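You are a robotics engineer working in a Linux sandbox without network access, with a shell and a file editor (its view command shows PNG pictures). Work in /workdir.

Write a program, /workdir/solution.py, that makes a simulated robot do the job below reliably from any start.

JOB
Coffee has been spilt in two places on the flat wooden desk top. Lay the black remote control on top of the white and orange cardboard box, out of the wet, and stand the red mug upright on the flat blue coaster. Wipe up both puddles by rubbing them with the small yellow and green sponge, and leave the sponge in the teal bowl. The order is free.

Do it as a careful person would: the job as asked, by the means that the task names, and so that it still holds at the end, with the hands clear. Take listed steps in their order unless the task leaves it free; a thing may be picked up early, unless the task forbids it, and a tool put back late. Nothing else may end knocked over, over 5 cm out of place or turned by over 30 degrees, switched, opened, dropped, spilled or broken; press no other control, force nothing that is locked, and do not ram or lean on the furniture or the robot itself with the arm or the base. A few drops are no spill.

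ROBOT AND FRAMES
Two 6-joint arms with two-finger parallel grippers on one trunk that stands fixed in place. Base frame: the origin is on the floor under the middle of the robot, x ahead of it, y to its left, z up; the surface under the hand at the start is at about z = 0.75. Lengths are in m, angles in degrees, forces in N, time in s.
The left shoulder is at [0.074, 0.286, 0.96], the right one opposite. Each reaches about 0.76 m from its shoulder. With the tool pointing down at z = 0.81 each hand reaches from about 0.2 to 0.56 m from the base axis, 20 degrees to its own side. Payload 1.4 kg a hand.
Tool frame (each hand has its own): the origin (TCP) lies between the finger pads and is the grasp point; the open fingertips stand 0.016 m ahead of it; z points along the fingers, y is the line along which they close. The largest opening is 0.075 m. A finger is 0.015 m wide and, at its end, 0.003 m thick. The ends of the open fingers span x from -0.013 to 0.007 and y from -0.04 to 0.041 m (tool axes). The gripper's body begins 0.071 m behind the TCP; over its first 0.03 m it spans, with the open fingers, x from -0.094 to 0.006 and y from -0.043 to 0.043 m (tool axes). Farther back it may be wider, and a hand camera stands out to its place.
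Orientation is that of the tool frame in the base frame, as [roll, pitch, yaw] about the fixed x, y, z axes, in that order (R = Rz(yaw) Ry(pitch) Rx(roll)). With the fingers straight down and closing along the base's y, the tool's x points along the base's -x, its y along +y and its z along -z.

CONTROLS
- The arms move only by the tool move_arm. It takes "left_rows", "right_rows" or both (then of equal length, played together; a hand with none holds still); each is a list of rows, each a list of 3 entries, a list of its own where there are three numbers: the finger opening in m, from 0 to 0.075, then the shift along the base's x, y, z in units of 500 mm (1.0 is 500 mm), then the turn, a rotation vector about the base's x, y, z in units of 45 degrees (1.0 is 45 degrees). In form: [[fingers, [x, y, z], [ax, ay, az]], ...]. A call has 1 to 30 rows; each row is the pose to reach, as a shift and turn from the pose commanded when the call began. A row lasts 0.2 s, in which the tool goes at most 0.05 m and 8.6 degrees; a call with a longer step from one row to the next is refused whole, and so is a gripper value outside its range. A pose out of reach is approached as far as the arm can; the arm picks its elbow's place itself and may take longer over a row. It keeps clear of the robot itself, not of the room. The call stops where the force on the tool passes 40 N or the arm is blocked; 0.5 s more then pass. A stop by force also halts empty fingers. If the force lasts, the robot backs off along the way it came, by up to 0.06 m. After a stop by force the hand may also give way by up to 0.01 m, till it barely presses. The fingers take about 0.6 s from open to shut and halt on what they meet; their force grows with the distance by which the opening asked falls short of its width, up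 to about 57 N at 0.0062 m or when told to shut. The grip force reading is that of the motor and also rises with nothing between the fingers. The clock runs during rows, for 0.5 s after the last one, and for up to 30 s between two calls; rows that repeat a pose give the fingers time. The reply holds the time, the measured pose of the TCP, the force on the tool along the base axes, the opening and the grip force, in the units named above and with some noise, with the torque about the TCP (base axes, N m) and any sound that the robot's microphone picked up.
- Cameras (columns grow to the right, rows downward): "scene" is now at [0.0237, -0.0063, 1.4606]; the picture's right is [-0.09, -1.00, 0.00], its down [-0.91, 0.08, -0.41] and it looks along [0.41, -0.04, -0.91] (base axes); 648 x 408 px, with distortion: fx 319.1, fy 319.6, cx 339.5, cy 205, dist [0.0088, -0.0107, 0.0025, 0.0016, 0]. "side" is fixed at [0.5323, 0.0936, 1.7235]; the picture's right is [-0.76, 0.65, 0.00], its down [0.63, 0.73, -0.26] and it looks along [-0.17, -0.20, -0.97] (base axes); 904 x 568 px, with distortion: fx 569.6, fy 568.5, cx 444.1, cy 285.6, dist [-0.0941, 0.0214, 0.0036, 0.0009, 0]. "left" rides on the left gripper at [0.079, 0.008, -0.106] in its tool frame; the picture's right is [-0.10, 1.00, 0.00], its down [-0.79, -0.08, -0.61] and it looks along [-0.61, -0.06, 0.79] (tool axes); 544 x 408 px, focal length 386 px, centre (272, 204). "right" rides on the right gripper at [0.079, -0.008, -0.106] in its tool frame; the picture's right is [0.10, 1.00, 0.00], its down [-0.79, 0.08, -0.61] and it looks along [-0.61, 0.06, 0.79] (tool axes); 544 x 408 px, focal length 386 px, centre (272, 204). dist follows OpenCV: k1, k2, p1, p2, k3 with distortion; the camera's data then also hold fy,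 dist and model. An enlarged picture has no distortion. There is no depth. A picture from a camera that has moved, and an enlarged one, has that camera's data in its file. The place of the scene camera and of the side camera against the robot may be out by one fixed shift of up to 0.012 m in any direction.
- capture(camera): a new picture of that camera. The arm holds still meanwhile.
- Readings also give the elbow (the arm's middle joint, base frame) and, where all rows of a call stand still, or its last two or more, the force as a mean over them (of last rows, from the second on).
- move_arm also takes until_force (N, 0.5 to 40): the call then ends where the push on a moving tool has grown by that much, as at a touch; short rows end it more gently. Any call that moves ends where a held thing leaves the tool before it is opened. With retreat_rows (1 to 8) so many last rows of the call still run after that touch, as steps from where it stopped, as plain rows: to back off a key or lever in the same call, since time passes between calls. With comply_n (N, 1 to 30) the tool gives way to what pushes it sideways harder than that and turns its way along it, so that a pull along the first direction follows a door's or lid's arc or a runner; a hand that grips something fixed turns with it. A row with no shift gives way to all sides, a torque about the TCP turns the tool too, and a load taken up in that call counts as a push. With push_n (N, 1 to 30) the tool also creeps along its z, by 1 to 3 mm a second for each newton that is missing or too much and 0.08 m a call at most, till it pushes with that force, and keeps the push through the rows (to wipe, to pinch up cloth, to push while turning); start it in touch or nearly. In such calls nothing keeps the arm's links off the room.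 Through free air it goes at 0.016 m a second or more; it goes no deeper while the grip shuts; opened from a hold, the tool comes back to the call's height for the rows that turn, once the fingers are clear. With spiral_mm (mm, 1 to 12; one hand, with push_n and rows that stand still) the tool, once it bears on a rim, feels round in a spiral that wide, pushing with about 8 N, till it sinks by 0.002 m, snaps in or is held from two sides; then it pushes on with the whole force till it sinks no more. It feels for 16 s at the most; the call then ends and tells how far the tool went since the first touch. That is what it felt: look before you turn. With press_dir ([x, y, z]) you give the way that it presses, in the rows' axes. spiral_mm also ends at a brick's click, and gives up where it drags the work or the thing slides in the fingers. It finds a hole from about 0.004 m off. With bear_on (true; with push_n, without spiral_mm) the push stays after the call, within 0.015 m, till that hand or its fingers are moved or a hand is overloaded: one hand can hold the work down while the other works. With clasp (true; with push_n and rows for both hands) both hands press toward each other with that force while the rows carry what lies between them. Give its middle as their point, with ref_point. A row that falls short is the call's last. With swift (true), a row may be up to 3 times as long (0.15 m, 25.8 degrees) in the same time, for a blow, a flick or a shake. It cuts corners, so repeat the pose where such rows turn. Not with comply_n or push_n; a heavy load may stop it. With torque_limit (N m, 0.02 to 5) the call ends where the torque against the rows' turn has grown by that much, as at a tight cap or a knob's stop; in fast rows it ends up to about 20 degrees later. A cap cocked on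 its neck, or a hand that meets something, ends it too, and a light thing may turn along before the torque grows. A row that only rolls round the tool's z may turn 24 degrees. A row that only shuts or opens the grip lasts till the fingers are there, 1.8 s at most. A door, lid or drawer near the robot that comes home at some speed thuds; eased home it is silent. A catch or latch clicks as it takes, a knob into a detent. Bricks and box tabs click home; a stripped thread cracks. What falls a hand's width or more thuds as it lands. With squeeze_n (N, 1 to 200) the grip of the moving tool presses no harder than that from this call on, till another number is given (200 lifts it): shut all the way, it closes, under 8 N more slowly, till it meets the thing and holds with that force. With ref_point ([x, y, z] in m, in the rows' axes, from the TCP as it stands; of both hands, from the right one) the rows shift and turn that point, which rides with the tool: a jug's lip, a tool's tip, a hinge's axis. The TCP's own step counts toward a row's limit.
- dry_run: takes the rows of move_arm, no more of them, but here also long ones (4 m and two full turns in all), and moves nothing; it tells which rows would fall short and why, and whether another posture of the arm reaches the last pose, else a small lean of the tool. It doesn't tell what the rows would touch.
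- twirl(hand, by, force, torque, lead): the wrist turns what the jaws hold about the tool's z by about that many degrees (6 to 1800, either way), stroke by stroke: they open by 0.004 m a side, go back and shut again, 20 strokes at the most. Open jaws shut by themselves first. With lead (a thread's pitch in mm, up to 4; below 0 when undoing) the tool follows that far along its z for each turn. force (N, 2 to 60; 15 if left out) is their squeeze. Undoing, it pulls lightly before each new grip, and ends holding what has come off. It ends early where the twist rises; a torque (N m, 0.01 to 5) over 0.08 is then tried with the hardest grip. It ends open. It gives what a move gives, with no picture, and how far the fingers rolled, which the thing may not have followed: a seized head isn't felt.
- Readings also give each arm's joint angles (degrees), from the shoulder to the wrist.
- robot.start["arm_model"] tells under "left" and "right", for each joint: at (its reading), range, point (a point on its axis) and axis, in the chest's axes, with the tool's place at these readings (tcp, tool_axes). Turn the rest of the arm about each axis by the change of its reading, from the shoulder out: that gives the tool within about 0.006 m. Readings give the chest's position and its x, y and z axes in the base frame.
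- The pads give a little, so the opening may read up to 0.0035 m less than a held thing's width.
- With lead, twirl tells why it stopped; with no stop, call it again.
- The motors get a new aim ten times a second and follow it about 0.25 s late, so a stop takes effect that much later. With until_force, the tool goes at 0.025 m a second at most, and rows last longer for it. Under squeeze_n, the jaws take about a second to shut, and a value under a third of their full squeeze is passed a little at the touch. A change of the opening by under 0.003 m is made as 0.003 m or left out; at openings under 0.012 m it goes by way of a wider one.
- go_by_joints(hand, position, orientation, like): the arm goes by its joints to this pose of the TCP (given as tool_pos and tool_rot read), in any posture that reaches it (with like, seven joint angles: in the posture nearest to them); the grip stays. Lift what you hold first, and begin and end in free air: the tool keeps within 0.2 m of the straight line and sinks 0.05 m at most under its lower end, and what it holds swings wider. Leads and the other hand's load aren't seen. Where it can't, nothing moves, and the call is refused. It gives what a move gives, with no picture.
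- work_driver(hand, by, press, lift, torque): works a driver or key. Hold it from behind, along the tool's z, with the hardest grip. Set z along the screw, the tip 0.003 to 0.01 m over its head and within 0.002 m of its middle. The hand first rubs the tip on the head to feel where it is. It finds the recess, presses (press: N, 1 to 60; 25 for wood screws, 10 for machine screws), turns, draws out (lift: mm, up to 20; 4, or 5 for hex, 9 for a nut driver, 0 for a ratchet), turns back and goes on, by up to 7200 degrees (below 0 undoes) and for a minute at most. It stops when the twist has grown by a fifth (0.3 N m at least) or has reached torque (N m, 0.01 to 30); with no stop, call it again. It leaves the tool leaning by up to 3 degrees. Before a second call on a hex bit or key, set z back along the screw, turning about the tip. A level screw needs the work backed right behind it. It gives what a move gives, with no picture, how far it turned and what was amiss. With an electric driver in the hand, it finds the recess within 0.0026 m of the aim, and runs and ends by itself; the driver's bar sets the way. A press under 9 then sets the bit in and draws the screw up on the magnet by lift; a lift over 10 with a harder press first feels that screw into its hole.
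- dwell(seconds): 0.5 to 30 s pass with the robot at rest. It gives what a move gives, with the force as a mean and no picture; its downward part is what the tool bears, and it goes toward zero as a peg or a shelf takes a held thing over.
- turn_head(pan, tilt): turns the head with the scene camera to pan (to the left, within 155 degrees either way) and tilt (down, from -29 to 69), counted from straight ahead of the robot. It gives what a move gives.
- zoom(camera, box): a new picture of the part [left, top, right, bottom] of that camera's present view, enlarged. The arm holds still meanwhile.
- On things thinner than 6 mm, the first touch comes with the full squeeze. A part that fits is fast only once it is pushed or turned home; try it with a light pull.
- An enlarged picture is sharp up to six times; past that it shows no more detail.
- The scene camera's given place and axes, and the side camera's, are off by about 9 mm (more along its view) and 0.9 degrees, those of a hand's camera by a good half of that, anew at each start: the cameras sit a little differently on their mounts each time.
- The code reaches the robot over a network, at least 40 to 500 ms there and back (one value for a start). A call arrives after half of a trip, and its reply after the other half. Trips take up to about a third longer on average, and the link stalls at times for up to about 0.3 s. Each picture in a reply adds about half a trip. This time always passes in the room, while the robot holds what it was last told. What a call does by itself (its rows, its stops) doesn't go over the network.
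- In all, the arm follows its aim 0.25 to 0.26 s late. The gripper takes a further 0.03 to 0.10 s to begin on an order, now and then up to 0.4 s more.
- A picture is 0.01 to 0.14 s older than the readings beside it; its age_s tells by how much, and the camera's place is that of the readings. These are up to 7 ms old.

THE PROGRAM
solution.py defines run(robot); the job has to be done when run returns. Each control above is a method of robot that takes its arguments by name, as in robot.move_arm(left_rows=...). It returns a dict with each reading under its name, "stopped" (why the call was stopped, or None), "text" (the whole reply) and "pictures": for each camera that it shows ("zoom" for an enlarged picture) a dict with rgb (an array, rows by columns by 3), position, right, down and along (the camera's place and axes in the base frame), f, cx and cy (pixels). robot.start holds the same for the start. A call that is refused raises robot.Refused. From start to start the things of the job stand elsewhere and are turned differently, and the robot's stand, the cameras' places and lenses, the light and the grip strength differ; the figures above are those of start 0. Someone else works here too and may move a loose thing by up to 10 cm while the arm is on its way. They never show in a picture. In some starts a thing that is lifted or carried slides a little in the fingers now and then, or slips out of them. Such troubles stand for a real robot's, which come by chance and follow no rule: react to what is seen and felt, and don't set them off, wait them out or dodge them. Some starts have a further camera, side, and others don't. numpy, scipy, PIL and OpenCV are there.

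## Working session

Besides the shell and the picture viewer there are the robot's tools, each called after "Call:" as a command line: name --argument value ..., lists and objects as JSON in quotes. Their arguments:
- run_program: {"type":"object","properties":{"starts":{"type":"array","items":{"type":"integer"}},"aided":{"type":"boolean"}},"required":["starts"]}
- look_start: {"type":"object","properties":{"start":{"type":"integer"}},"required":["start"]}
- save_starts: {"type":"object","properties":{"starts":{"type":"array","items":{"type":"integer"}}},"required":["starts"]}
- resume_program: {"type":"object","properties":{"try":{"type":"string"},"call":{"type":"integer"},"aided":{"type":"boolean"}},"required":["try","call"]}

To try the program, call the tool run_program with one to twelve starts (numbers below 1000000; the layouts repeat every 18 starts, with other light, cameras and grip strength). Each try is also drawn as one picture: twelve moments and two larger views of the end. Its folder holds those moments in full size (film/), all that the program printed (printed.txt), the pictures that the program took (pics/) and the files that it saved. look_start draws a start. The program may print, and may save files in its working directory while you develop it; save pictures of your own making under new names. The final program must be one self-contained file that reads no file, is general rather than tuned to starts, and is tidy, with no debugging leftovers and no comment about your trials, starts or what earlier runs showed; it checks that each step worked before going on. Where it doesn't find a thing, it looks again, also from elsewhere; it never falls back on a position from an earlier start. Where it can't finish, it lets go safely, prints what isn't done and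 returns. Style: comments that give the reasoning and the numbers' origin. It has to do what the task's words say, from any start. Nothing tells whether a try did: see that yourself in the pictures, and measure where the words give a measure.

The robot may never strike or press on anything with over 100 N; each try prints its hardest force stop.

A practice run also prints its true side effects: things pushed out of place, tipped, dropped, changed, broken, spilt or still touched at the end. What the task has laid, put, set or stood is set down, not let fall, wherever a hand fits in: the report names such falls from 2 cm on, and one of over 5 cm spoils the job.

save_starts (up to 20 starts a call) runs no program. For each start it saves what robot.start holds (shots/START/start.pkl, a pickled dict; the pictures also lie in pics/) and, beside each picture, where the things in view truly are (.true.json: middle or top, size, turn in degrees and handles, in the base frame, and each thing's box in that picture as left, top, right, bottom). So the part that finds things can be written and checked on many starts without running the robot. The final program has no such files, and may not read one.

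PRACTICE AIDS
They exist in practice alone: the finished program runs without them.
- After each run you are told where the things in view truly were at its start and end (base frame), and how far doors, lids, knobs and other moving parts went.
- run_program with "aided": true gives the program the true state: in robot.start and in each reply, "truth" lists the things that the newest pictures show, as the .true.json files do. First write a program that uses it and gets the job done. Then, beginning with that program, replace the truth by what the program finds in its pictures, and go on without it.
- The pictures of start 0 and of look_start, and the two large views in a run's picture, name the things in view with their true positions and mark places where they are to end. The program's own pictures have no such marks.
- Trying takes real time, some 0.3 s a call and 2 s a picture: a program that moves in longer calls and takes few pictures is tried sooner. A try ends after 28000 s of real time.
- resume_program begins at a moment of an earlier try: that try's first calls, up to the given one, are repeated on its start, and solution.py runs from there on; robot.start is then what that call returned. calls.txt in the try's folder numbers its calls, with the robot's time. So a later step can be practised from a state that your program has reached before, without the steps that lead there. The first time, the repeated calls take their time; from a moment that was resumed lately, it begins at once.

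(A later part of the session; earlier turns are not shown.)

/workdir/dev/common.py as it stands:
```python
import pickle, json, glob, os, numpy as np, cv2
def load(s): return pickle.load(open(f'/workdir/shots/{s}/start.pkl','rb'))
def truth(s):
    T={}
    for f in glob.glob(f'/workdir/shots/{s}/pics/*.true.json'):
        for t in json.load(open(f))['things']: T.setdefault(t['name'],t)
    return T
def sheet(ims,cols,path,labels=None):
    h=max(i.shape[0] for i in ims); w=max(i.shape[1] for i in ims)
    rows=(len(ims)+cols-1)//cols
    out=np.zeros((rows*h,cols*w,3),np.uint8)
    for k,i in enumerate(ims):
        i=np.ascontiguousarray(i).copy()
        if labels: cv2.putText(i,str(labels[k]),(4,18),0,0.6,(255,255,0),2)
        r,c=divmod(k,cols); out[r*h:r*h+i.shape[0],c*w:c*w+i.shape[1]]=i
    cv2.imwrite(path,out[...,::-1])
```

View /workdir/dev/a.png

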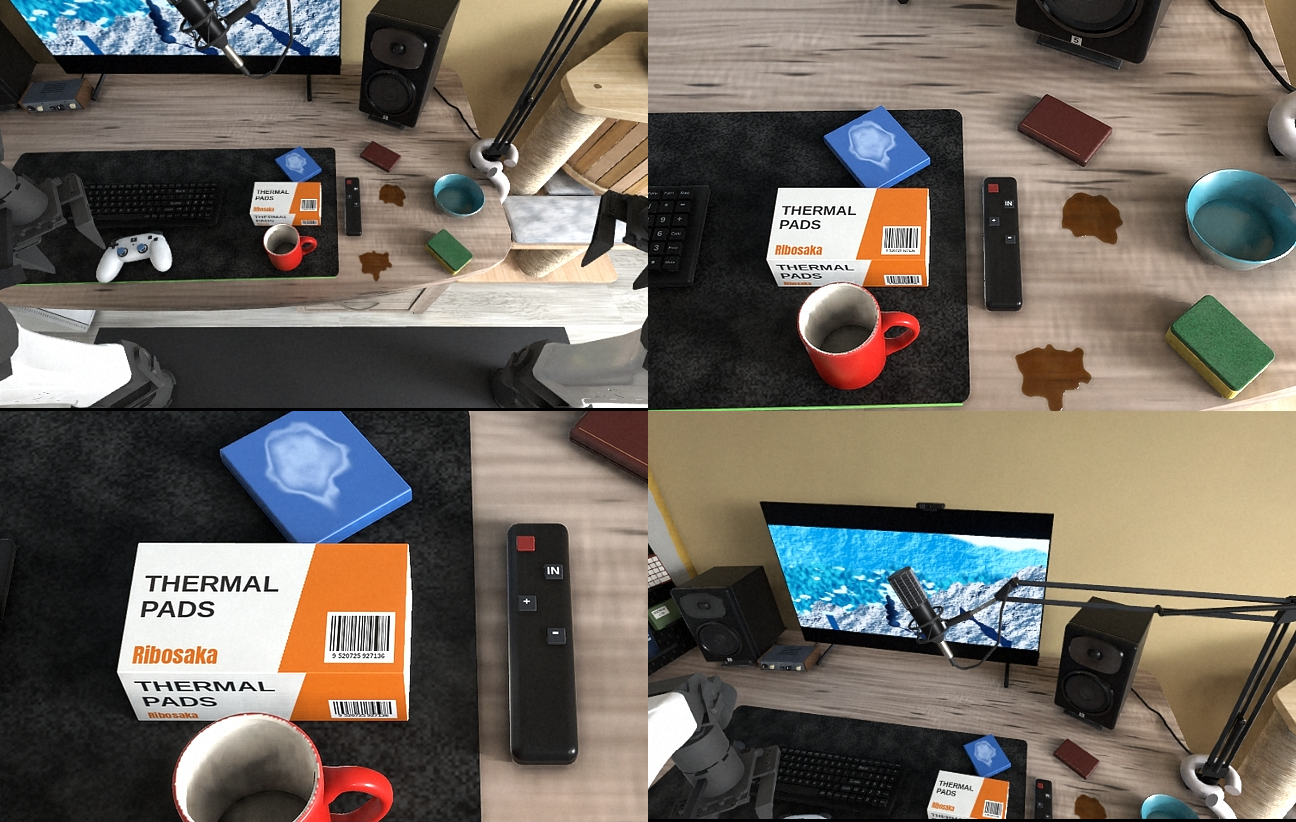

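View /workdir/dev/b.png

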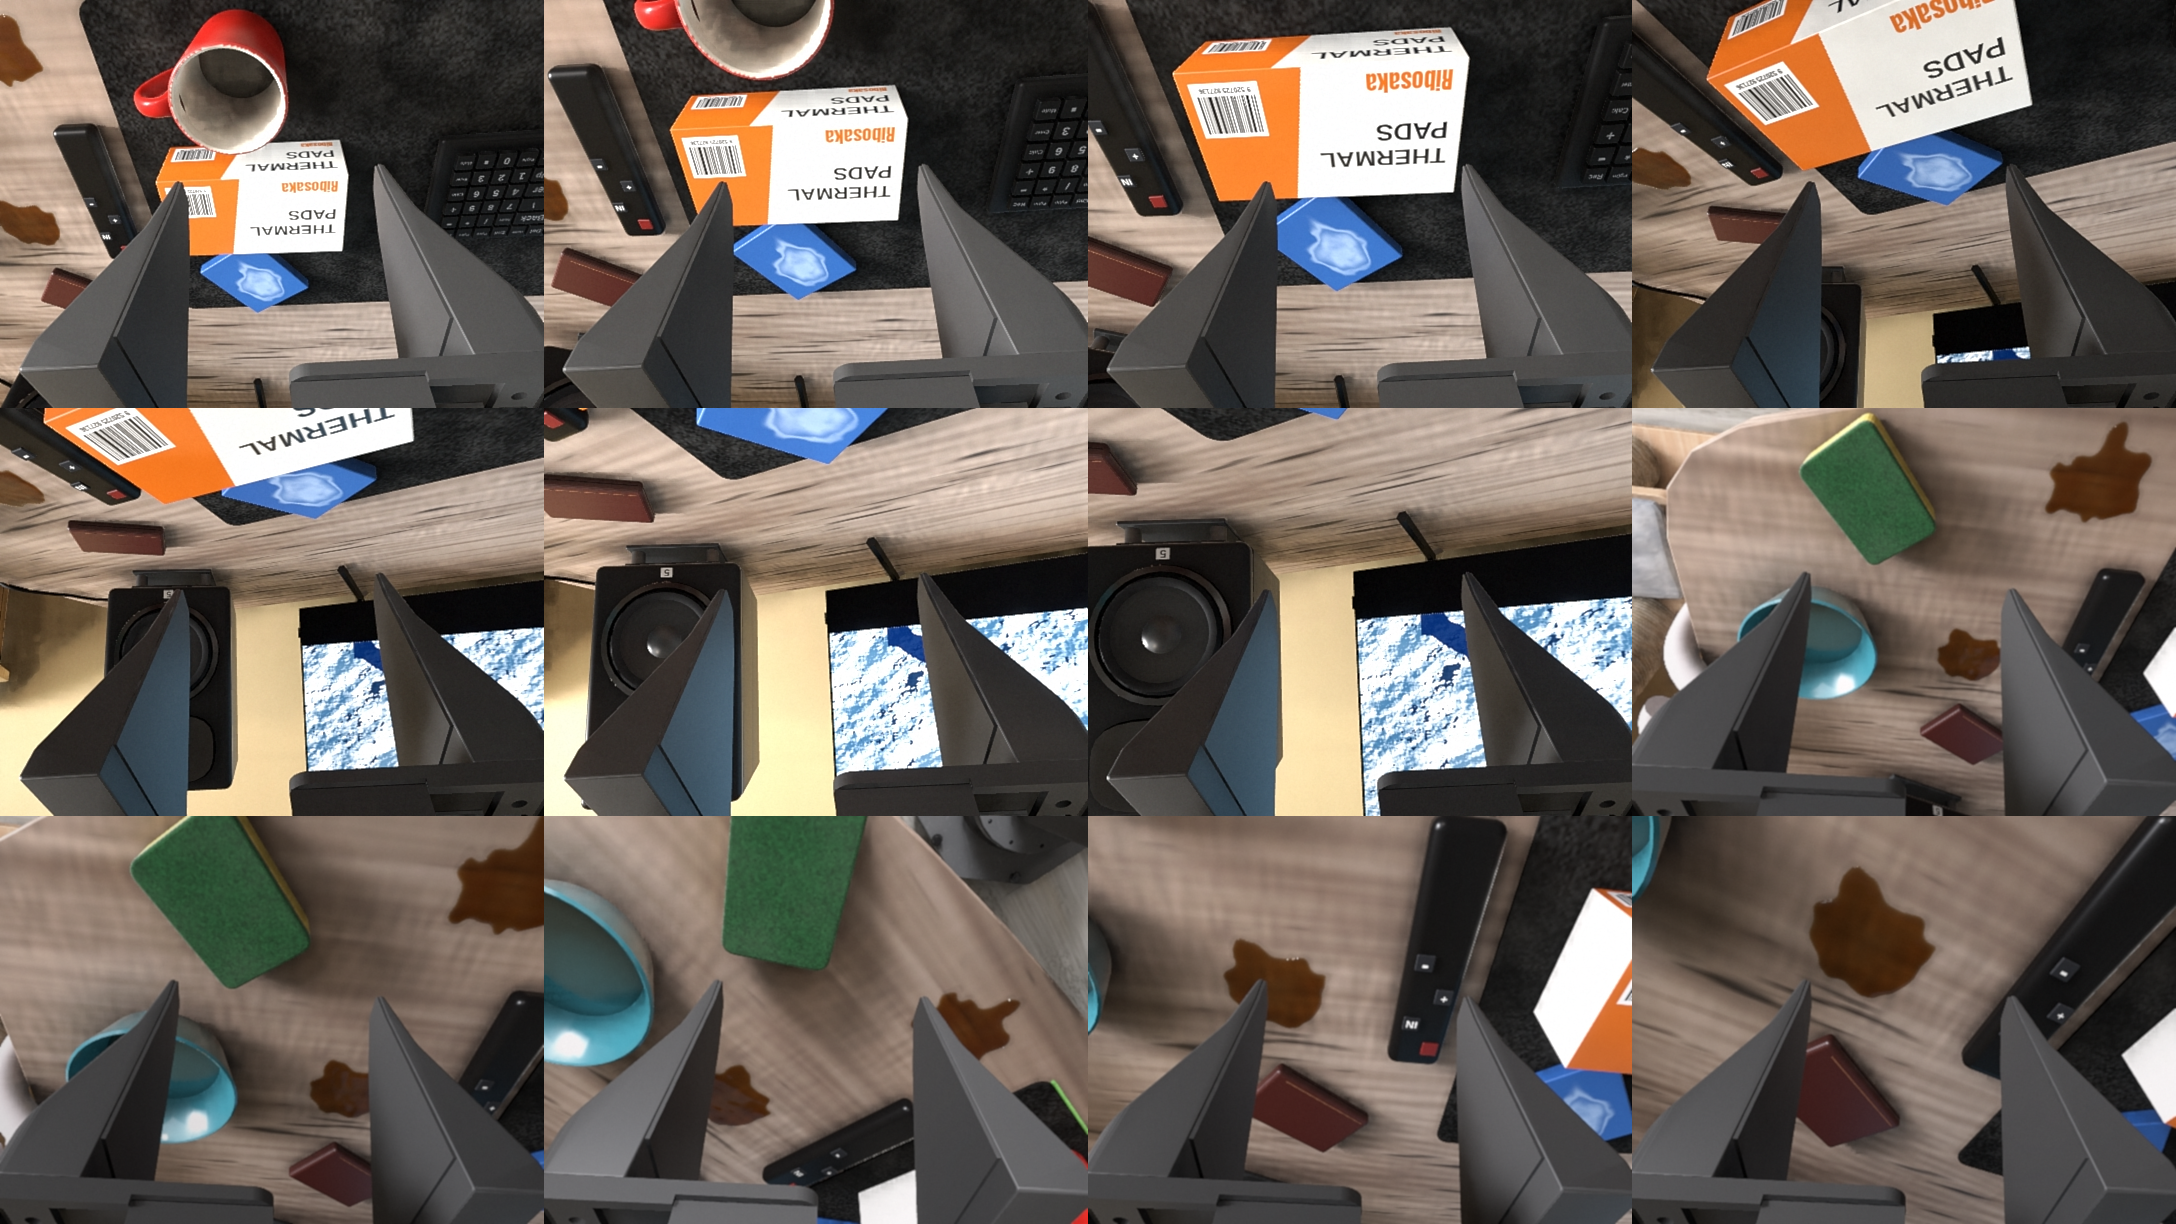

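```bash
cd /workdir; cat >> dev/common.py <<'E'
from scipy.spatial.transform import Rotation as Rot
from scipy.optimize import least_squares
np.set_printoptions(precision=4,suppress=True,linewidth=170)
def cam(p):
    K=np.array([[p['f'],0,p['cx']],[0,p.get('fy',p['f']),p['cy']],[0,0,1.]])
    return K,np.array(p.get('dist',np.zeros(5)),float),Rot.from_matrix(np.array([p['right'],p['down'],p['along']]).T).as_matrix(),np.array(p['position'],float)
def ray(p,uv):
    K,D,R,c=cam(p); n=cv2.undistortPoints(np.array(uv,float).reshape(-1,1,2),K,D).reshape(-1,2)
    return c,np.c_[n,np.ones(len(n))]@R.T
def proj(p,X,R=None,c=None):
    K,D,R0,c0=cam(p); R=R0 if R is None else R; c=c0 if c is None else c
    return cv2.projectPoints((np.array(X,float).reshape(-1,3)-c)@R,np.zeros(3),np.zeros(3),K,D)[0].reshape(-1,2)
E
python3 - <<'E'
import sys; sys.path.insert(0,'dev')
from common import *
log=pickle.load(open('runs/002_start0/log.pkl','rb'))
P=[(k,p,r) for r in log for k,p in r['pictures'].items()]
p=P[3][1]
for name,uv in [('cable',(318,258)),('plug',(303,245)),('cradle',(282,228)),('mictop',(255,160)),('joint',(365,172)),('boomlow',(450,193))]:
    c,d=ray(p,[uv]); print(name,c+d[0]*(0.65-c[0])/d[0,0])
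# side view of start 2 (desk offset y+0.05)
p=load(2)['pictures']['side']
for name,uv in [('cable',(190,65)),('plug',(165,60)),('cradle',(125,45)),('mictop',(80,15)),('joint',(212,22))]:
    c,d=ray(p,[np.array(uv)*904/648]); print(name,[ (c+d[0]*(z-c[2])/d[0,2]).round(3) for z in (1.1,1.2,1.3)])
for k,p,r in P[4:]:
    print(k,[(t['name'][-12:],(proj(p,t['centre'])[0]-(np.array(t['box'][:2])+t['box'][2:])/2).round()) for t in r['truth'] if 'key' in t['name'] and 'box' in t][:5])
print(P[5][2]['truth'][:2], type(P[5][2]['truth']))
E
```

```text
cable [0.65   0.1765 1.0243]
plug [0.65   0.2119 1.0585]
cradle [0.65   0.2601 1.1014]
mictop [0.65   0.3038 1.2676]
joint [0.65   0.072  1.2582]
boomlow [ 0.65   -0.0967  1.2265]
cable [array([0.645, 0.199, 1.1  ]), array([0.606, 0.171, 1.2  ]), array([0.568, 0.143, 1.3  ])]
plug [array([0.654, 0.253, 1.1  ]), array([0.615, 0.22 , 1.2  ]), array([0.576, 0.187, 1.3  ])]
cradle [array([0.686, 0.343, 1.1  ]), array([0.643, 0.301, 1.2  ]), array([0.601, 0.258, 1.3  ])]
mictop [array([0.753, 0.451, 1.1  ]), array([0.704, 0.398, 1.2  ]), array([0.655, 0.345, 1.3  ])]
joint [array([0.742, 0.161, 1.1  ]), array([0.694, 0.137, 1.2  ]), array([0.646, 0.112, 1.3  ])]
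left []
left []
left []
left []
left []
left []
left []
left []
left []
right []
right []
right []
right []
right []
right []
right []
[{'name': 'remote control', 'centre': [0.49, -0.05, 0.76], 'size': [0.042, 0.18, 0.02], 'yaw': -90.0, 'tilt': 0, 'foot_top_z': [0.75, 0.77]}, {'name': 'thermal box', 'centre': [0.48, 0.12, 0.783], 'size': [0.17, 0.095, 0.06], 'yaw': -90.0, 'tilt': 0, 'foot_top_z': [0.753, 0.813]}] <class 'list'>
```

```bash
cd /workdir; python3 - <<'E'
import sys; sys.path.insert(0,'dev')
from common import *
off={0:(0,0),1:(-.05,.05),2:(0,.05),3:(0,.1),4:(0,0),5:(0,.1),6:(0,0),7:(-.05,.05),8:(0,0),9:(.05,.1),10:(0,.1),11:(-.05,.05),12:(0,.05),13:(.05,.05),14:(-.05,0),15:(.05,.05),16:(.05,.1),17:(0,0)}
ims=[];lab=[]
for s,c in [(4,'scene'),(8,'scene'),(2,'side'),(7,'side'),(12,'side'),(17,'side'),(13,'side'),(11,'side')]:
    p=load(s)['pictures'][c]; o=np.r_[off[s],0]
    uv=proj(p,np.array([0.65,0.2,1.1])+o)[0].round().astype(int)
    im=cv2.getRectSubPix(p['rgb'],(160,160),(float(uv[0])-.5,float(uv[1])-.5))
    im=cv2.resize(im,None,fx=2.5,fy=2.5,interpolation=cv2.INTER_CUBIC); cv2.drawMarker(im,(200,200),(255,0,255),0,12)
    ims.append(im); lab.append(f'{s}{c} {uv}')
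sheet(ims,4,'dev/a.png',lab)
E
```

```text
(no output)
```

View /workdir/dev/a.png

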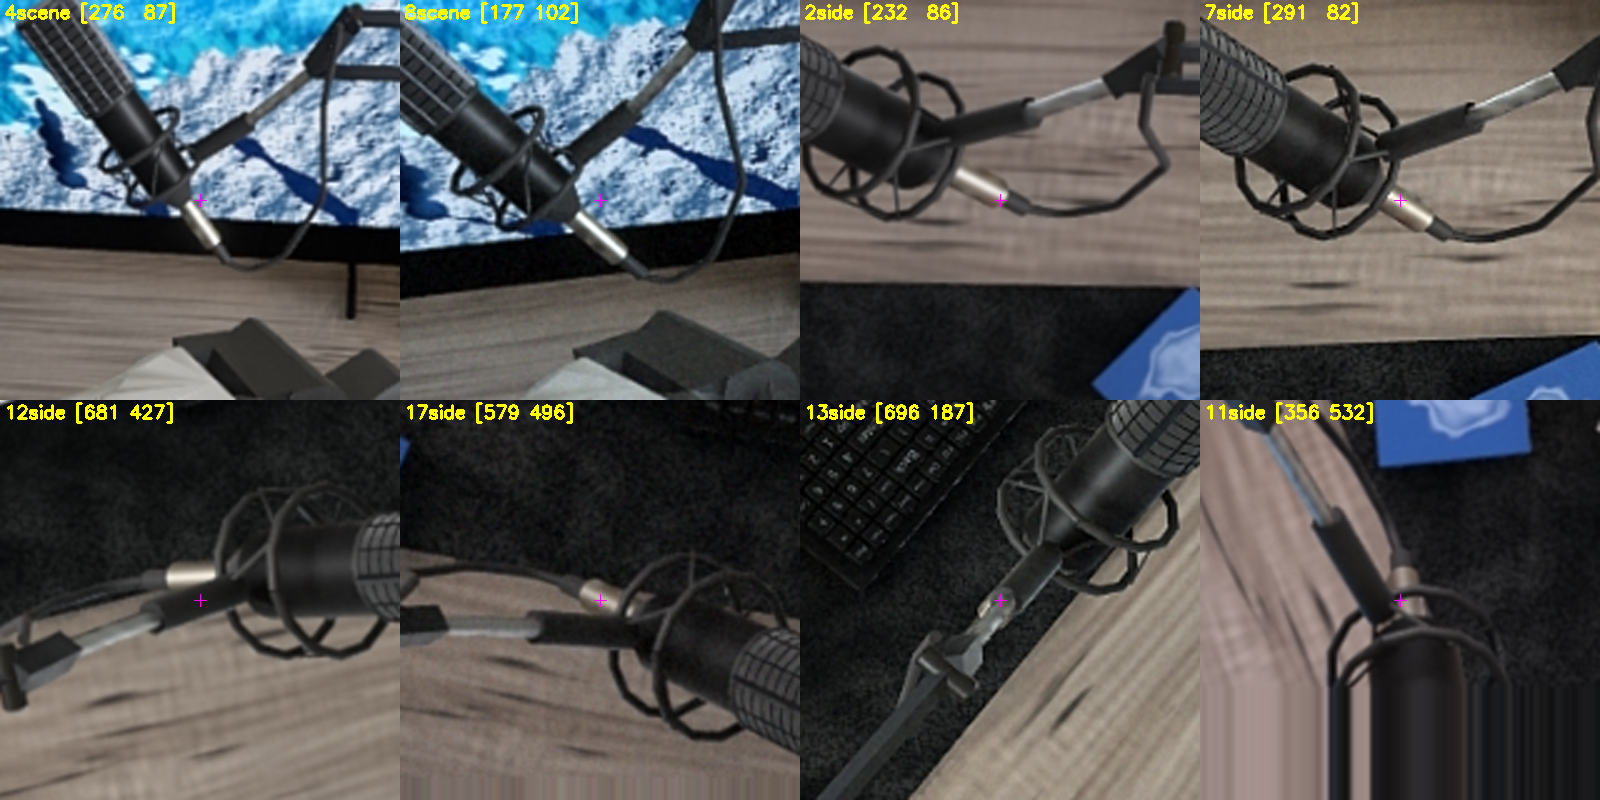

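```bash
cd /workdir; cat > dev/probe_head.py <<'E'
import numpy as np, time, pickle
from scipy.spatial.transform import Rotation as Rot
def tool_rot(heading,tilt=0.0,roll=0.0):
    return Rot.from_euler('z',heading,degrees=True).as_matrix()@Rot.from_euler('y',-tilt,degrees=True).as_matrix()@np.diag([-1.,1,-1])@Rot.from_euler('z',roll,degrees=True).as_matrix()
class P:
    def __init__(s,robot):
        s.robot=robot; s.log=[]; s.last=robot.start; s.w={k:robot.start[k+'_width'] for k in('left','right')}
        s.cmd={k:s.meas(k) for k in('left','right')}
    def meas(s,k): return np.array(s.last[k+'_tool_pos']),Rot.from_euler('xyz',s.last[k+'_tool_rot'],degrees=True).as_matrix()
    def go(s,side,p=None,R=None,w=None,step=0.03,hold=0,**kw):
        p0,R0=s.cmd[side]; p=p0 if p is None else np.array(p,float); R=R0 if R is None else R
        if w is not None: s.w[side]=w
        d=p-p0; rv=Rot.from_matrix(R@R0.T).as_rotvec(degrees=True)
        n=max(1,int(np.ceil(max(np.linalg.norm(d)/step,np.linalg.norm(rv)/7))))
        rows=[[s.w[side],list(d*k/n/0.5),list(rv*k/n/45)] for k in range(1,n+1)]; rows+=rows[-1:]*hold
        r=s.last=s.robot.move_arm(**{side+'_rows':rows},**kw); s.cmd[side]=(p,R)
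        pm,Rm=s.meas(side)
        print(side,np.round(p,4),'err',np.round((pm-p)*1000,1),np.round(Rot.from_matrix(Rm@R.T).as_rotvec(degrees=True),1),'F',r[side+'_force'],'w',r[side+'_width'],r[side+'_gripper_force'],r['stopped'] or '',r['time'],[l for l in r['text'].split('\n') if not l.startswith(('left_','right_','chest','head','time'))] or '')
        return r
    def snap(s,cam,tag=''):
        r=s.robot.capture(camera=cam); s.log.append((tag,s.last,r)); return r
    def zoom(s,box,tag='',cam='scene'):
        r=s.robot.zoom(camera=cam,box=box); s.log.append((tag,s.last,r)); return r
    def save(s): pickle.dump(s.log,open('log.pkl','wb'))
E
cat dev/probe_head.py > solution.py; cat >> solution.py <<'E'
def run(robot):
    s=P(robot)
    s.go('left',[0.25,0.42,1.0],tool_rot(30))
    robot.turn_head(pan=0,tilt=58)
    s.go('right',[0.45,-0.05,1.0],tool_rot(35,58,0)); s.zoom([220,80,520,280])
    s.go('right',[0.40,0.0,1.0],tool_rot(70,90,0)); s.zoom([270,110,570,310])
    s.go('right',[0.40,0.0,1.0],tool_rot(70,90,-58)); s.zoom([270,110,570,310])
    s.go('right',[0.40,0.0,1.0],tool_rot(70,90,32));s.zoom([270,110,570,310])
    s.go('right',[0.40,0.0,1.0],tool_rot(70,90,-32));s.zoom([270,110,570,310])
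    s.go('right',[0.40,0.0,1.0],tool_rot(70,90,58)); s.zoom([270,110,570,310])
    s.go('right',[0.42,-0.17,0.9],tool_rot(10,0,0))
    for w in (0.05,0.025,0.0,0.075):
        s.go('right',w=w); s.snap('right')
    s.go('right',[0.42,-0.17,0.80],w=0.04)
    for z in np.arange(0.785,0.734,-0.005): s.go('right',[0.42,-0.17,z])
    s.go('right',[0.42,-0.17,0.80])
    s.go('right',[0.42,-0.17,0.74],step=0.004,until_force=4)
    s.go('right',hold=2)
    s.cmd['right']=s.meas('right')
    s.go('right',[0.42,-0.17,0.80])
    s.go('right',[0.42,-0.17,0.78])
    s.go('right',hold=8,push_n=4)
    s.go('right',hold=2)
    s.go('right',[0.42,-0.17,0.82])
    s.save()
E
```

```text
(no output)
```

Call:
run_program --starts '[0]'

```text
start 0: the program ran to its end; ended at 49 s after 43 calls; force stops 0; side effects: sponge was laid on the spill, not wiped over it; picture: runs/003_start0/film.png
truly, at the start (base frame, m): remote control middle [0.49, -0.05, 0.76], turned -90.0 degrees; thermal box middle [0.48, 0.12, 0.783], turned -90.0 degrees; mug middle [0.349, 0.097, 0.8], turned -83.0 degrees; printed coaster middle [0.625, 0.105, 0.76], turned 37.0 degrees; sponge middle [0.354, -0.278, 0.766]; food bowl middle [0.508, -0.328, 0.771], turned -167.0 degrees; remote control dimmer key middle [0.485, -0.059, 0.771], slid to -0.0 (shut 0.0, open 0.002); remote control brighter key middle [0.51, -0.041, 0.771], slid to -0.0 (shut 0.0, open 0.002); remote control input key middle [0.535, -0.059, 0.771], slid to -0.0 (shut 0.0, open 0.002); remote control power key middle [0.558, -0.041, 0.771], slid to -0.0 (shut 0.0, open 0.002); lower boom arm middle [0.65, -0.456, 1.029], turned to -0.0 degrees (shut -25.0, open 20.0); black keyboard mute key middle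 [0.45, 0.322, 0.774], slid to -0.0 (shut 0.0, open 0.004); leather wallet middle [0.663, -0.137, 0.757]; black keyboard number pad enter key middle [0.469, 0.322, 0.774], slid to -0.0 (shut 0.0, open 0.004); black keyboard number pad dot key middle [0.45, 0.341, 0.774], slid to -0.0 (shut 0.0, open 0.004); upper boom arm middle [0.648, -0.168, 1.251], turned to -0.0 degrees (shut -20.0, open 45.0)
truly, at the end (base frame, m): remote control middle [0.49, -0.05, 0.76], turned -90.0 degrees; thermal box middle [0.48, 0.12, 0.783], turned -90.0 degrees; mug middle [0.349, 0.097, 0.8], turned -83.0 degrees; printed coaster middle [0.625, 0.105, 0.76], turned 37.0 degrees; sponge middle [0.354, -0.278, 0.766]; food bowl middle [0.508, -0.328, 0.771], turned -167.0 degrees; remote control dimmer key middle [0.485, -0.059, 0.771], slid to -0.0 (shut 0.0, open 0.002); remote control brighter key middle [0.51, -0.041, 0.771], slid to -0.0 (shut 0.0, open 0.002); remote control input key middle [0.535, -0.059, 0.771], slid to -0.0 (shut 0.0, open 0.002); remote control power key middle [0.558, -0.041, 0.771], slid to -0.0 (shut 0.0, open 0.002); gamepad right stick middle [0.352, 0.448, 0.799], turned to 0.0 degrees (shut -20.0, open 20.0); gamepad left stick middle [0.343, 0.491, 0.799], turned to 0.0 degrees (shut -20.0, open 20.0); gamepad two key middle [0.375, 0.424, 0.79], slid to -0.0 (shut 0.0, open 0.002); gamepad one key middle [0.38, 0.439, 0.79], slid to -0.0 (shut 0.0, open 0.002); leather wallet middle [0.663, -0.137, 0.757]; gamepad pause key middle [0.374, 0.475, 0.791], slid to -0.0 (shut 0.0, open 0.002)
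truly, parts that move: remote control dimmer key slides from 0 (shut) to 2 (open) mm: -0 at the start, -0 to -0 on the way, -0 at the end; remote control brighter key slides from 0 (shut) to 2 (open) mm: -0 at the start, -0 to -0 on the way, -0 at the end; remote control input key slides from 0 (shut) to 2 (open) mm: -0 at the start, -0 to -0 on the way, -0 at the end; remote control power key slides from 0 (shut) to 2 (open) mm: -0 at the start, -0 to -0 on the way, -0 at the end; lower boom arm turns from -25 (shut) to 20 (open) degrees: -0 at the start, -0 to -0 on the way, -0 at the end; black keyboard mute key slides from 0 (shut) to 4 (open) mm: -0 at the start, -0 to -0 on the way, -0 at the end; black keyboard number pad enter key slides from 0 (shut) to 4 (open) mm: -0 at the start, -0 to -0 on the way, -0 at the end; black keyboard number pad dot key slides from 0 (shut) to 4 (open) mm: -0 at the start, -0 to -0 on the way, -0 at the end
.5, -1.3, 5.6] w 0.0397 0.1  36.0 ["right joints allow a turn about the tool's z of: [110.0, -130.0]"]
right [ 0.42 -0.17  0.75] err [ 2.8  1.6 15.2] [ 0.3 -0.5 -0.1] F [-2.3, -0.9, 6.3] w 0.0397 0.0  36.8 ["right joints allow a turn about the tool's z of: [110.0, -130.0]"]
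right [ 0.42  -0.17   0.745] err [ 3.3  0.8 20.2] [ 0.3 -0.6 -0.2] F [-0.7, -0.2, 8.6] w 0.0397 0.0  37.6 ["right joints allow a turn about the tool's z of: [110.0, -130.0]"]
right [ 0.42 -0.17  0.74] err [ 3.2  1.1 24.8] [ 0.3 -0.5 -0.1] F [-4.5, -0.8, 11.5] w 0.0397 0.0  38.4 ["right joints allow a turn about the tool's z of: [110.0, -130.0]"]
right [ 0.42  -0.17   0.735] err [ 3.   1.6 29.5] [ 0.4 -0.4  0. ] F [-5.5, -3.0, 13.6] w 0.0397 0.0  39.2 ["right joints allow a turn about the tool's z of: [110.0, -130.0]"]
right [ 0.42 -0.17  0.8 ] err [-4.2 -0.6 -5.2] [-0.2  1.2 -0. ] F [3.6, 1.4, -2.8] w 0.0399 0.0  40.4 ["right joints allow a turn about the tool's z of: [110.0, -130.0]"]
right [ 0.42 -0.17  0.74] err [ 0.4  0.1 53.4] [ 0.2  0.1 -0.1] F [2.3, 1.0, -0.2] w 0.0399 0.1 stopped in row 4 (right hand): the force on the tool changed by as much as was asked; the commanded pose now lies on the row's line, as far along as the tool got 41.7 ["right joints allow a turn about the tool's z of: [110.0, -130.0]", "stopped in row 4 (right hand): the force on the tool changed by as much as was asked; the commanded pose now lies on the row's line, as far along as the tool got"]
right [ 0.42 -0.17  0.74] err [ 0.1  0.6 53.4] [ 0.2  0.2 -0. ] F [0.3, -1.2, -0.3] w 0.0399 0.1  42.9 ["right joints allow a turn about the tool's z of: [110.0, -130.0]"]
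right [ 0.42 -0.17  0.8 ] err [-2.6 -1.4 -5.6] [-0.3  0.7 -0.1] F [0.1, 0.2, -2.2] w 0.0399 0.1  43.7 ["right joints allow a turn about the tool's z of: [110.0, -130.0]"]
right [ 0.42 -0.17  0.78] err [5.7 2.1 6.4] [ 0.3 -1.2 -0.1] F [0.8, 0.4, 2.2] w 0.0399 0.0  44.5 ["right joints allow a turn about the tool's z of: [110.0, -130.0]"]
right [ 0.42 -0.17  0.78] err [  4.5   1.8 -14.4] [ 0.3 -0.9 -0.1] F [-0.4, -0.1, 6.2] w 0.0397 0.1  46.9 ["right joints allow a turn about the tool's z of: [110.0, -130.0]"]
right [ 0.42 -0.17  0.78] err [  4.5   1.8 -14.4] [ 0.3 -0.9 -0.1] F [0.1, 0.7, 6.2] w 0.0399 0.1  48.1 ["right joints allow a turn about the tool's z of: [110.0, -130.0]"]
right [ 0.42 -0.17  0.82] err [ -3.2  -1.2 -33.6] [-0.5  1.2 -0.1] F [0.2, -0.5, -2.5] w 0.0399 0.0  49.1 ["right joints allow a turn about the tool's z of: [110.0, -130.0]"]
```

```bash
cd /workdir; sed 's/\["right joints allow.*//' runs/003_start0/printed.txt | head -22; python3 - <<'E'
import sys; sys.path.insert(0,'dev')
from common import *
log=pickle.load(open('runs/003_start0/log.pkl','rb'))
ims=[]
for tag,last,r in log[:6]:
    p=r['pictures']['zoom']; im=p['rgb'].copy()
    im=(255*(im/255.)**0.6).astype(np.uint8)
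    t=np.array(last['right_tool_pos']); R=Rot.from_euler('xyz',last['right_tool_rot'],degrees=True).as_matrix()
    for pts,col in [([(x,0,z) for x in np.arange(-.15,.11,.05) for z in np.arange(-.25,.01,.05)],(255,0,255)),([(0,0,0),(-.003,.039,.016),(-.003,-.039,.016),(.079,-.008,-.106),(-.044,0,-.166)],(0,255,0))]:
        for uv in proj(p,np.array(pts)@R.T+t): cv2.circle(im,tuple(int(v) for v in uv.round()),2,col,-1)
    ims.append(im)
sheet(ims,3,'dev/a.png')
E
```

```text
left [0.25 0.42 1.  ] err [-3.8 -1.7  0.9] [ 0.1  0.3 -0. ] F [-3.4, -1.9, -3.1] w 0.075 0.0  3.1 ["left joints allow a turn about the tool's z of: [120.0, -130.0]"]
right [ 0.45 -0.05  1.  ] err [ 1.6 -2.   7.5] [ 0.5 -0.6 -0.4] F [-0.1, -0.6, 2.5] w 0.075 0.1  6.9 
right [0.4 0.  1. ] err [0.9 1.7 5.9] [ 0.  -0.5 -0.1] F [-1.3, 1.2, 3.7] w 0.075 0.1  9.0 
right [0.4 0.  1. ] err [1.1 0.3 4.9] [ 0.2 -0.1 -0.1] F [2.6, 0.1, 0.1] w 0.075 0.0  11.5 
right [0.4 0.  1. ] err [-1.9 -0.  -1. ] [-0.4 -0.2 -0.2] F [-3.2, -0.5, -0.4] w 0.075 0.0  14.9 
right [0.4 0.  1. ] err [ 2.1 -0.3 -3.1] [-0.1  0.7  0.1] F [2.6, 0.1, -2.2] w 0.075 0.0  17.6 
right [0.4 0.  1. ] err [-2.4  0.9  0.9] [-0.2 -0.1 -0.1] F [-0.7, -0.4, 0.7] w 0.075 0.1  20.9 
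right [ 0.42 -0.17  0.9 ] err [-1.2 -0.4  3.9] [ 0.5 -0.3 -0.2] F [0.9, -0.7, 0.2] w 0.075 0.0  24.5 
right [ 0.42 -0.17  0.9 ] err [-0.9 -0.1  2.5] [ 0.3  0.1 -0.2] F [-5.1, -2.7, -1.1] w 0.05 0.0  25.4 
right [ 0.42 -0.17  0.9 ] err [-0.7 -0.1  2.5] [ 0.2 -0.1 -0.1] F [-2.6, -1.1, -0.5] w 0.0251 0.0  26.6 
right [ 0.42 -0.17  0.9 ] err [0.1 0.  2.4] [ 0.3 -0.2 -0.2] F [1.7, 0.0, 0.6] w 0.0 43.7  27.7 
right [ 0.42 -0.17  0.9 ] err [-1.7 -0.4  1.6] [ 0.1  0.2 -0. ] F [-4.6, -1.3, -1.1] w 0.0749 0.0  29.0 
right [ 0.42 -0.17  0.8 ] err [3.1 1.1 5.8] [ 0.3 -0.6 -0.1] F [0.1, -0.2, 1.7] w 0.0399 0.1  30.5 
right [ 0.42  -0.17   0.785] err [2.  0.9 6.3] [ 0.3 -0.4 -0.1] F [-0.3, 0.1, 0.9] w 0.0399 0.0  31.3 
right [ 0.42 -0.17  0.78] err [2.4 0.3 5.8] [ 0.3 -0.6 -0.2] F [-1.3, -0.5, 2.4] w 0.0399 0.0  32.0 
right [ 0.42  -0.17   0.775] err [2.7 0.5 5.4] [ 0.3 -0.6 -0.2] F [0.3, -0.4, 1.4] w 0.0399 0.0  32.8 
right [ 0.42 -0.17  0.77] err [2.3 0.7 5.1] [ 0.3 -0.5 -0.2] F [0.1, -0.6, 1.4] w 0.0399 0.0  33.6 
right [ 0.42  -0.17   0.765] err [2.7 1.  5.2] [ 0.3 -0.6 -0.1] F [-4.5, -1.1, 1.5] w 0.0399 0.1  34.4 
right [ 0.42 -0.17  0.76] err [2.9 0.8 6. ] [ 0.3 -0.5 -0.2] F [-1.8, -0.8, 3.3] w 0.0397 0.1  35.2 
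right [ 0.42  -0.17   0.755] err [ 2.9  1.  10.7] [ 0.3 -0.5 -0.2] F [-0.5, -1.3, 5.6] w 0.0397 0.1  36.0 
right [ 0.42 -0.17  0.75] err [ 2.8  1.6 15.2] [ 0.3 -0.5 -0.1] F [-2.3, -0.9, 6.3] w 0.0397 0.0  36.8 
right [ 0.42  -0.17   0.745] err [ 3.3  0.8 20.2] [ 0.3 -0.6 -0.2] F [-0.7, -0.2, 8.6] w 0.0397 0.0  37.6 
```

View /workdir/dev/a.png

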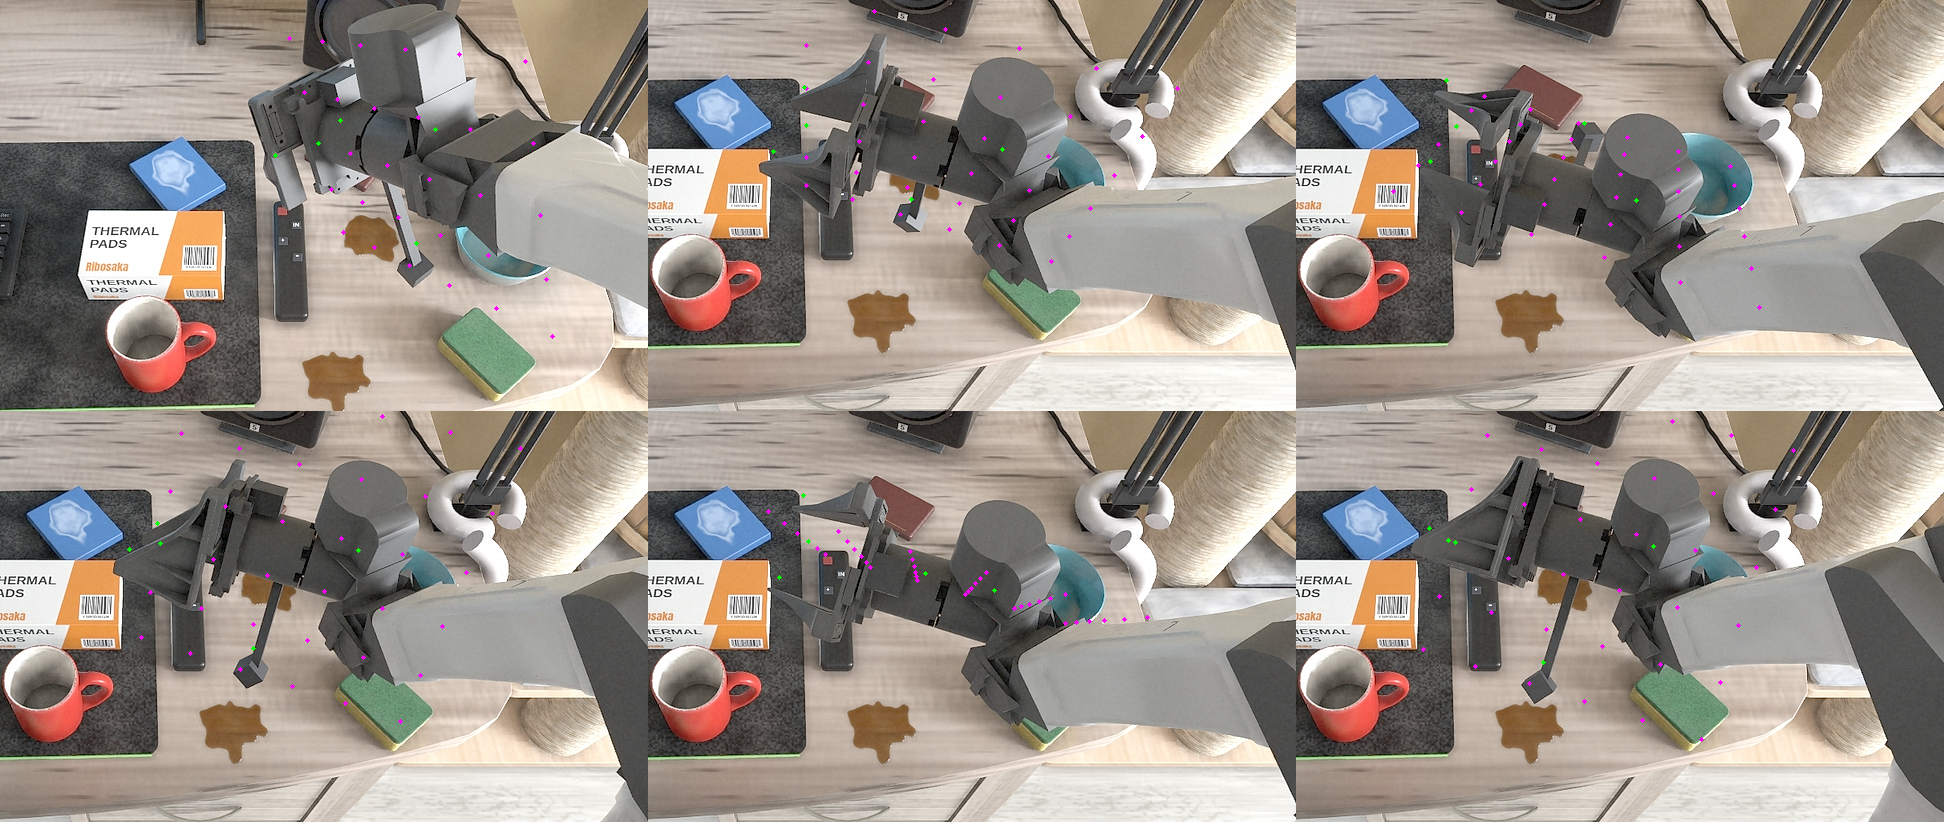

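```bash
cd /workdir; python3 - <<'E'
import sys; sys.path.insert(0,'dev')
from common import *
log=pickle.load(open('runs/003_start0/log.pkl','rb'))
ims=[]
for i,plane in [(5,'xz'),(4,'yz')]:
    tag,last,r=log[i]
    p=r['pictures']['zoom']; im=(255*(p['rgb']/255.)**0.55).astype(np.uint8)
    t=np.array(last['right_tool_pos']); R=Rot.from_euler('xyz',last['right_tool_rot'],degrees=True).as_matrix()
    print('cam in tool',R.T@(p['position']-t))
    S=3000
    a,b=np.meshgrid(np.arange(-.24,.05,1/S),np.arange(-.15,.13,1/S))
    for yy in ([0.04] if plane=='xz' else [-0.04]):
        X=np.stack([b,0*a+yy*np.sign((R.T@(p['position']-t))[1]),a],-1) if plane=='xz' else np.stack([0*a+yy,b,a],-1)
        uv=proj(p,X.reshape(-1,3)@R.T+t).reshape(*a.shape,2).astype(np.float32)
        o=cv2.remap(im,uv,None,cv2.INTER_CUBIC)
        for v in np.arange(-.24,.05,.02):
            x=int((v+.24)*S); o[:,x]=o[:,x]*.6+(100,0,100); cv2.putText(o,'%d'%round(v*1000),(x-15,12),0,.4,(255,255,0))
        for v in np.arange(-.14,.13,.02):
            y=int((v+.15)*S); o[y]=o[y]*.6+(100,0,100); cv2.putText(o,'%d'%round(v*1000),(0,y),0,.4,(255,255,0))
        ims.append(o)
sheet(ims,2,'dev/a.png')
E
```

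```text
cam in tool [ 0.0368  0.5782 -0.1264]
cam in tool [-0.5834  0.0474 -0.1267]
```

View /workdir/dev/a.png

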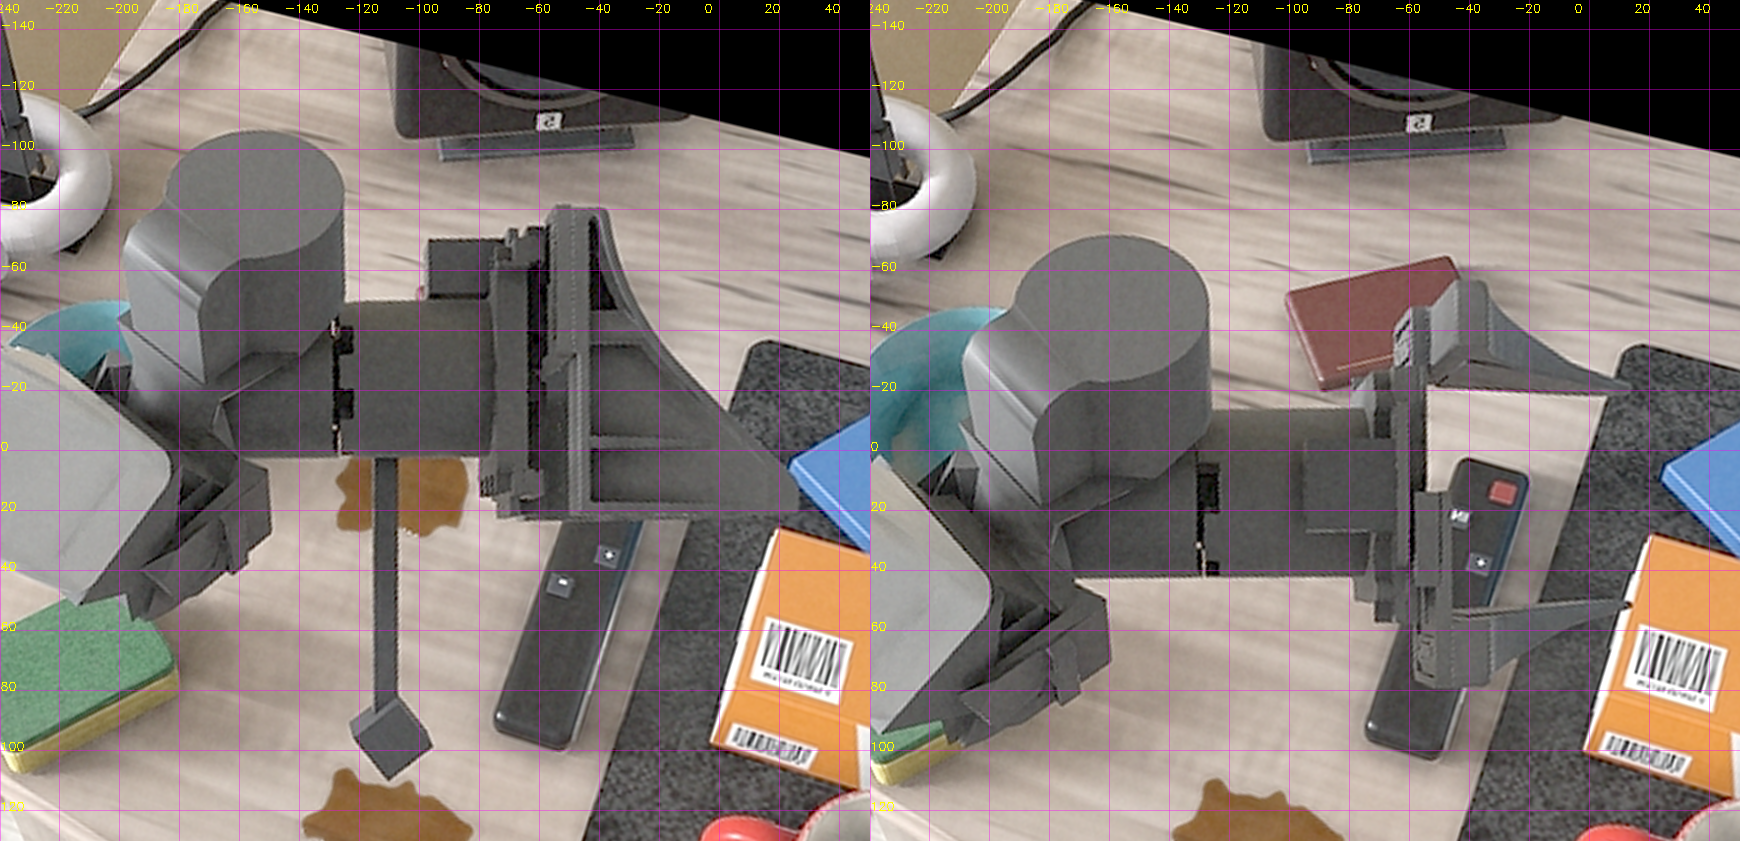

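```bash
cd /workdir; sed -i "s/'head','time'))/'head','time','left j','right j','stopped'))/" dev/probe_head.py; cat dev/probe_head.py > solution.py; cat >> solution.py <<'E'
def run(robot):
    s=P(robot); A=np.array
    def fix(side,p,n=2):
        for i in range(n):
            e=A(p)-s.meas(side)[0]
            if np.linalg.norm(e)<0.002: break
            s.go(side,s.cmd[side][0]+e)
    def look(tag,box=[210,110,490,290]):
        r=s.zoom(box,tag)
        print(tag,[(t['name'],t['centre'],t.get('yaw'),t.get('tilt')) for t in r['truth'] if t['name'] in('mug','remote control','sponge')])
    up=A([0,0,1.])
    s.go('right',[0.22,-0.42,1.0],tool_rot(-30))
    robot.turn_head(pan=0,tilt=58)
    def frame(h): h=np.radians(h); return A([np.cos(h),np.sin(h),0]),A([-np.sin(h),np.cos(h),0])
    e,n=frame(-45); g=A([0.3467,0.1159,0.838])+0.037*n+0.003*e
    s.go('left',g+0.12*up,tool_rot(-45,20),w=0.05); s.snap('left')
    R=tool_rot(-45,50)
    s.go('left',g+0.05*up-0.04*e,R); s.snap('left')
    s.go('left',g+0.04*up,R); fix('left',g+0.04*up); s.snap('left')
    s.go('left',s.cmd['left'][0]-0.04*up,step=0.015); fix('left',g); s.snap('left'); look('pre')
    s.go('left',w=0.0,hold=2); look('shut'); s.snap('left')
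    s.go('left',g+0.09*up,step=0.015); look('lift'); s.snap('left')
    e,n=frame(-20); R=tool_rot(-20,50); g=A([0.625,0.105,0.852])+0.037*n+0.003*e
    s.go('left',g+0.075*up,R,step=0.02); look('over'); s.snap('left')
    s.go('left',g+0.025*up,step=0.01); fix('left',g+0.02*up); look('low')
    for k in range(7): s.go('left',s.cmd['left'][0]-0.005*up)
    look('down')
    s.go('left',w=0.045,hold=2); look('open')
    s.go('left',s.cmd['left'][0]+0.06*up,step=0.015); look('away')
    s.go('left',[0.42,0.0,0.92],tool_rot(0,25),w=0.075); s.snap('left')
    g=A([0.49,-0.05,0.769])
    s.go('left',g+0.08*up-A([0.04,0,0])); s.snap('left')
    s.go('left',g+0.04*up); fix('left',g+0.04*up); s.snap('left')
    s.go('left',s.cmd['left'][0]-0.04*up,step=0.015); fix('left',g)
    s.go('left',w=0.0,hold=2); look('shut'); s.snap('left')
    s.go('left',g+0.1*up,step=0.02); look('lift'); s.snap('left')
    g=A([0.48,0.12,0.832])
    s.go('left',g+0.04*up,tool_rot(-90,25)); s.snap('left'); look('over')
    s.go('left',g-0.015*up,step=0.01); s.go('left',w=0.07,hold=1)
    s.go('left',g+0.1*up); s.go('left',[0.25,0.42,1.0],tool_rot(30)); look('done')
    g=A([0.354,-0.278,0.774]); e,n=frame(39); R=tool_rot(39,25)
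    s.go('right',g+0.1*up-0.05*e,R); s.snap('right')
    s.go('right',g+0.04*up); fix('right',g+0.04*up); s.snap('right')
    s.go('right',s.cmd['right'][0]-0.04*up,step=0.015); fix('right',g); s.snap('right')
    s.go('right',w=0.045,hold=2); look('shut',[380,180,500,290]); s.snap('right')
    s.go('right',g+0.05*up); s.snap('right')
    g=A([0.335,-0.105,0.774]); R=tool_rot(30,25)
    s.go('right',g+0.04*up+A([0.0,-0.04,0]),R); look('over',[330,180,450,290])
    for z in (0.0,-0.01,-0.02): s.go('right',g+z*up+A([0,-0.04,0]),step=0.01)
    look('down',[330,180,450,290]); s.snap('right')
    s.go('right',g-0.02*up+A([0,0.04,0]),step=0.015);  s.snap('right')
    s.go('right',g+0.08*up+A([0,0.04,0])); s.snap('right')
    s.go('right',[0.3,-0.3,0.9]); look('wiped',[330,180,450,290])
    s.save()
E
```

```text
(no output)
```

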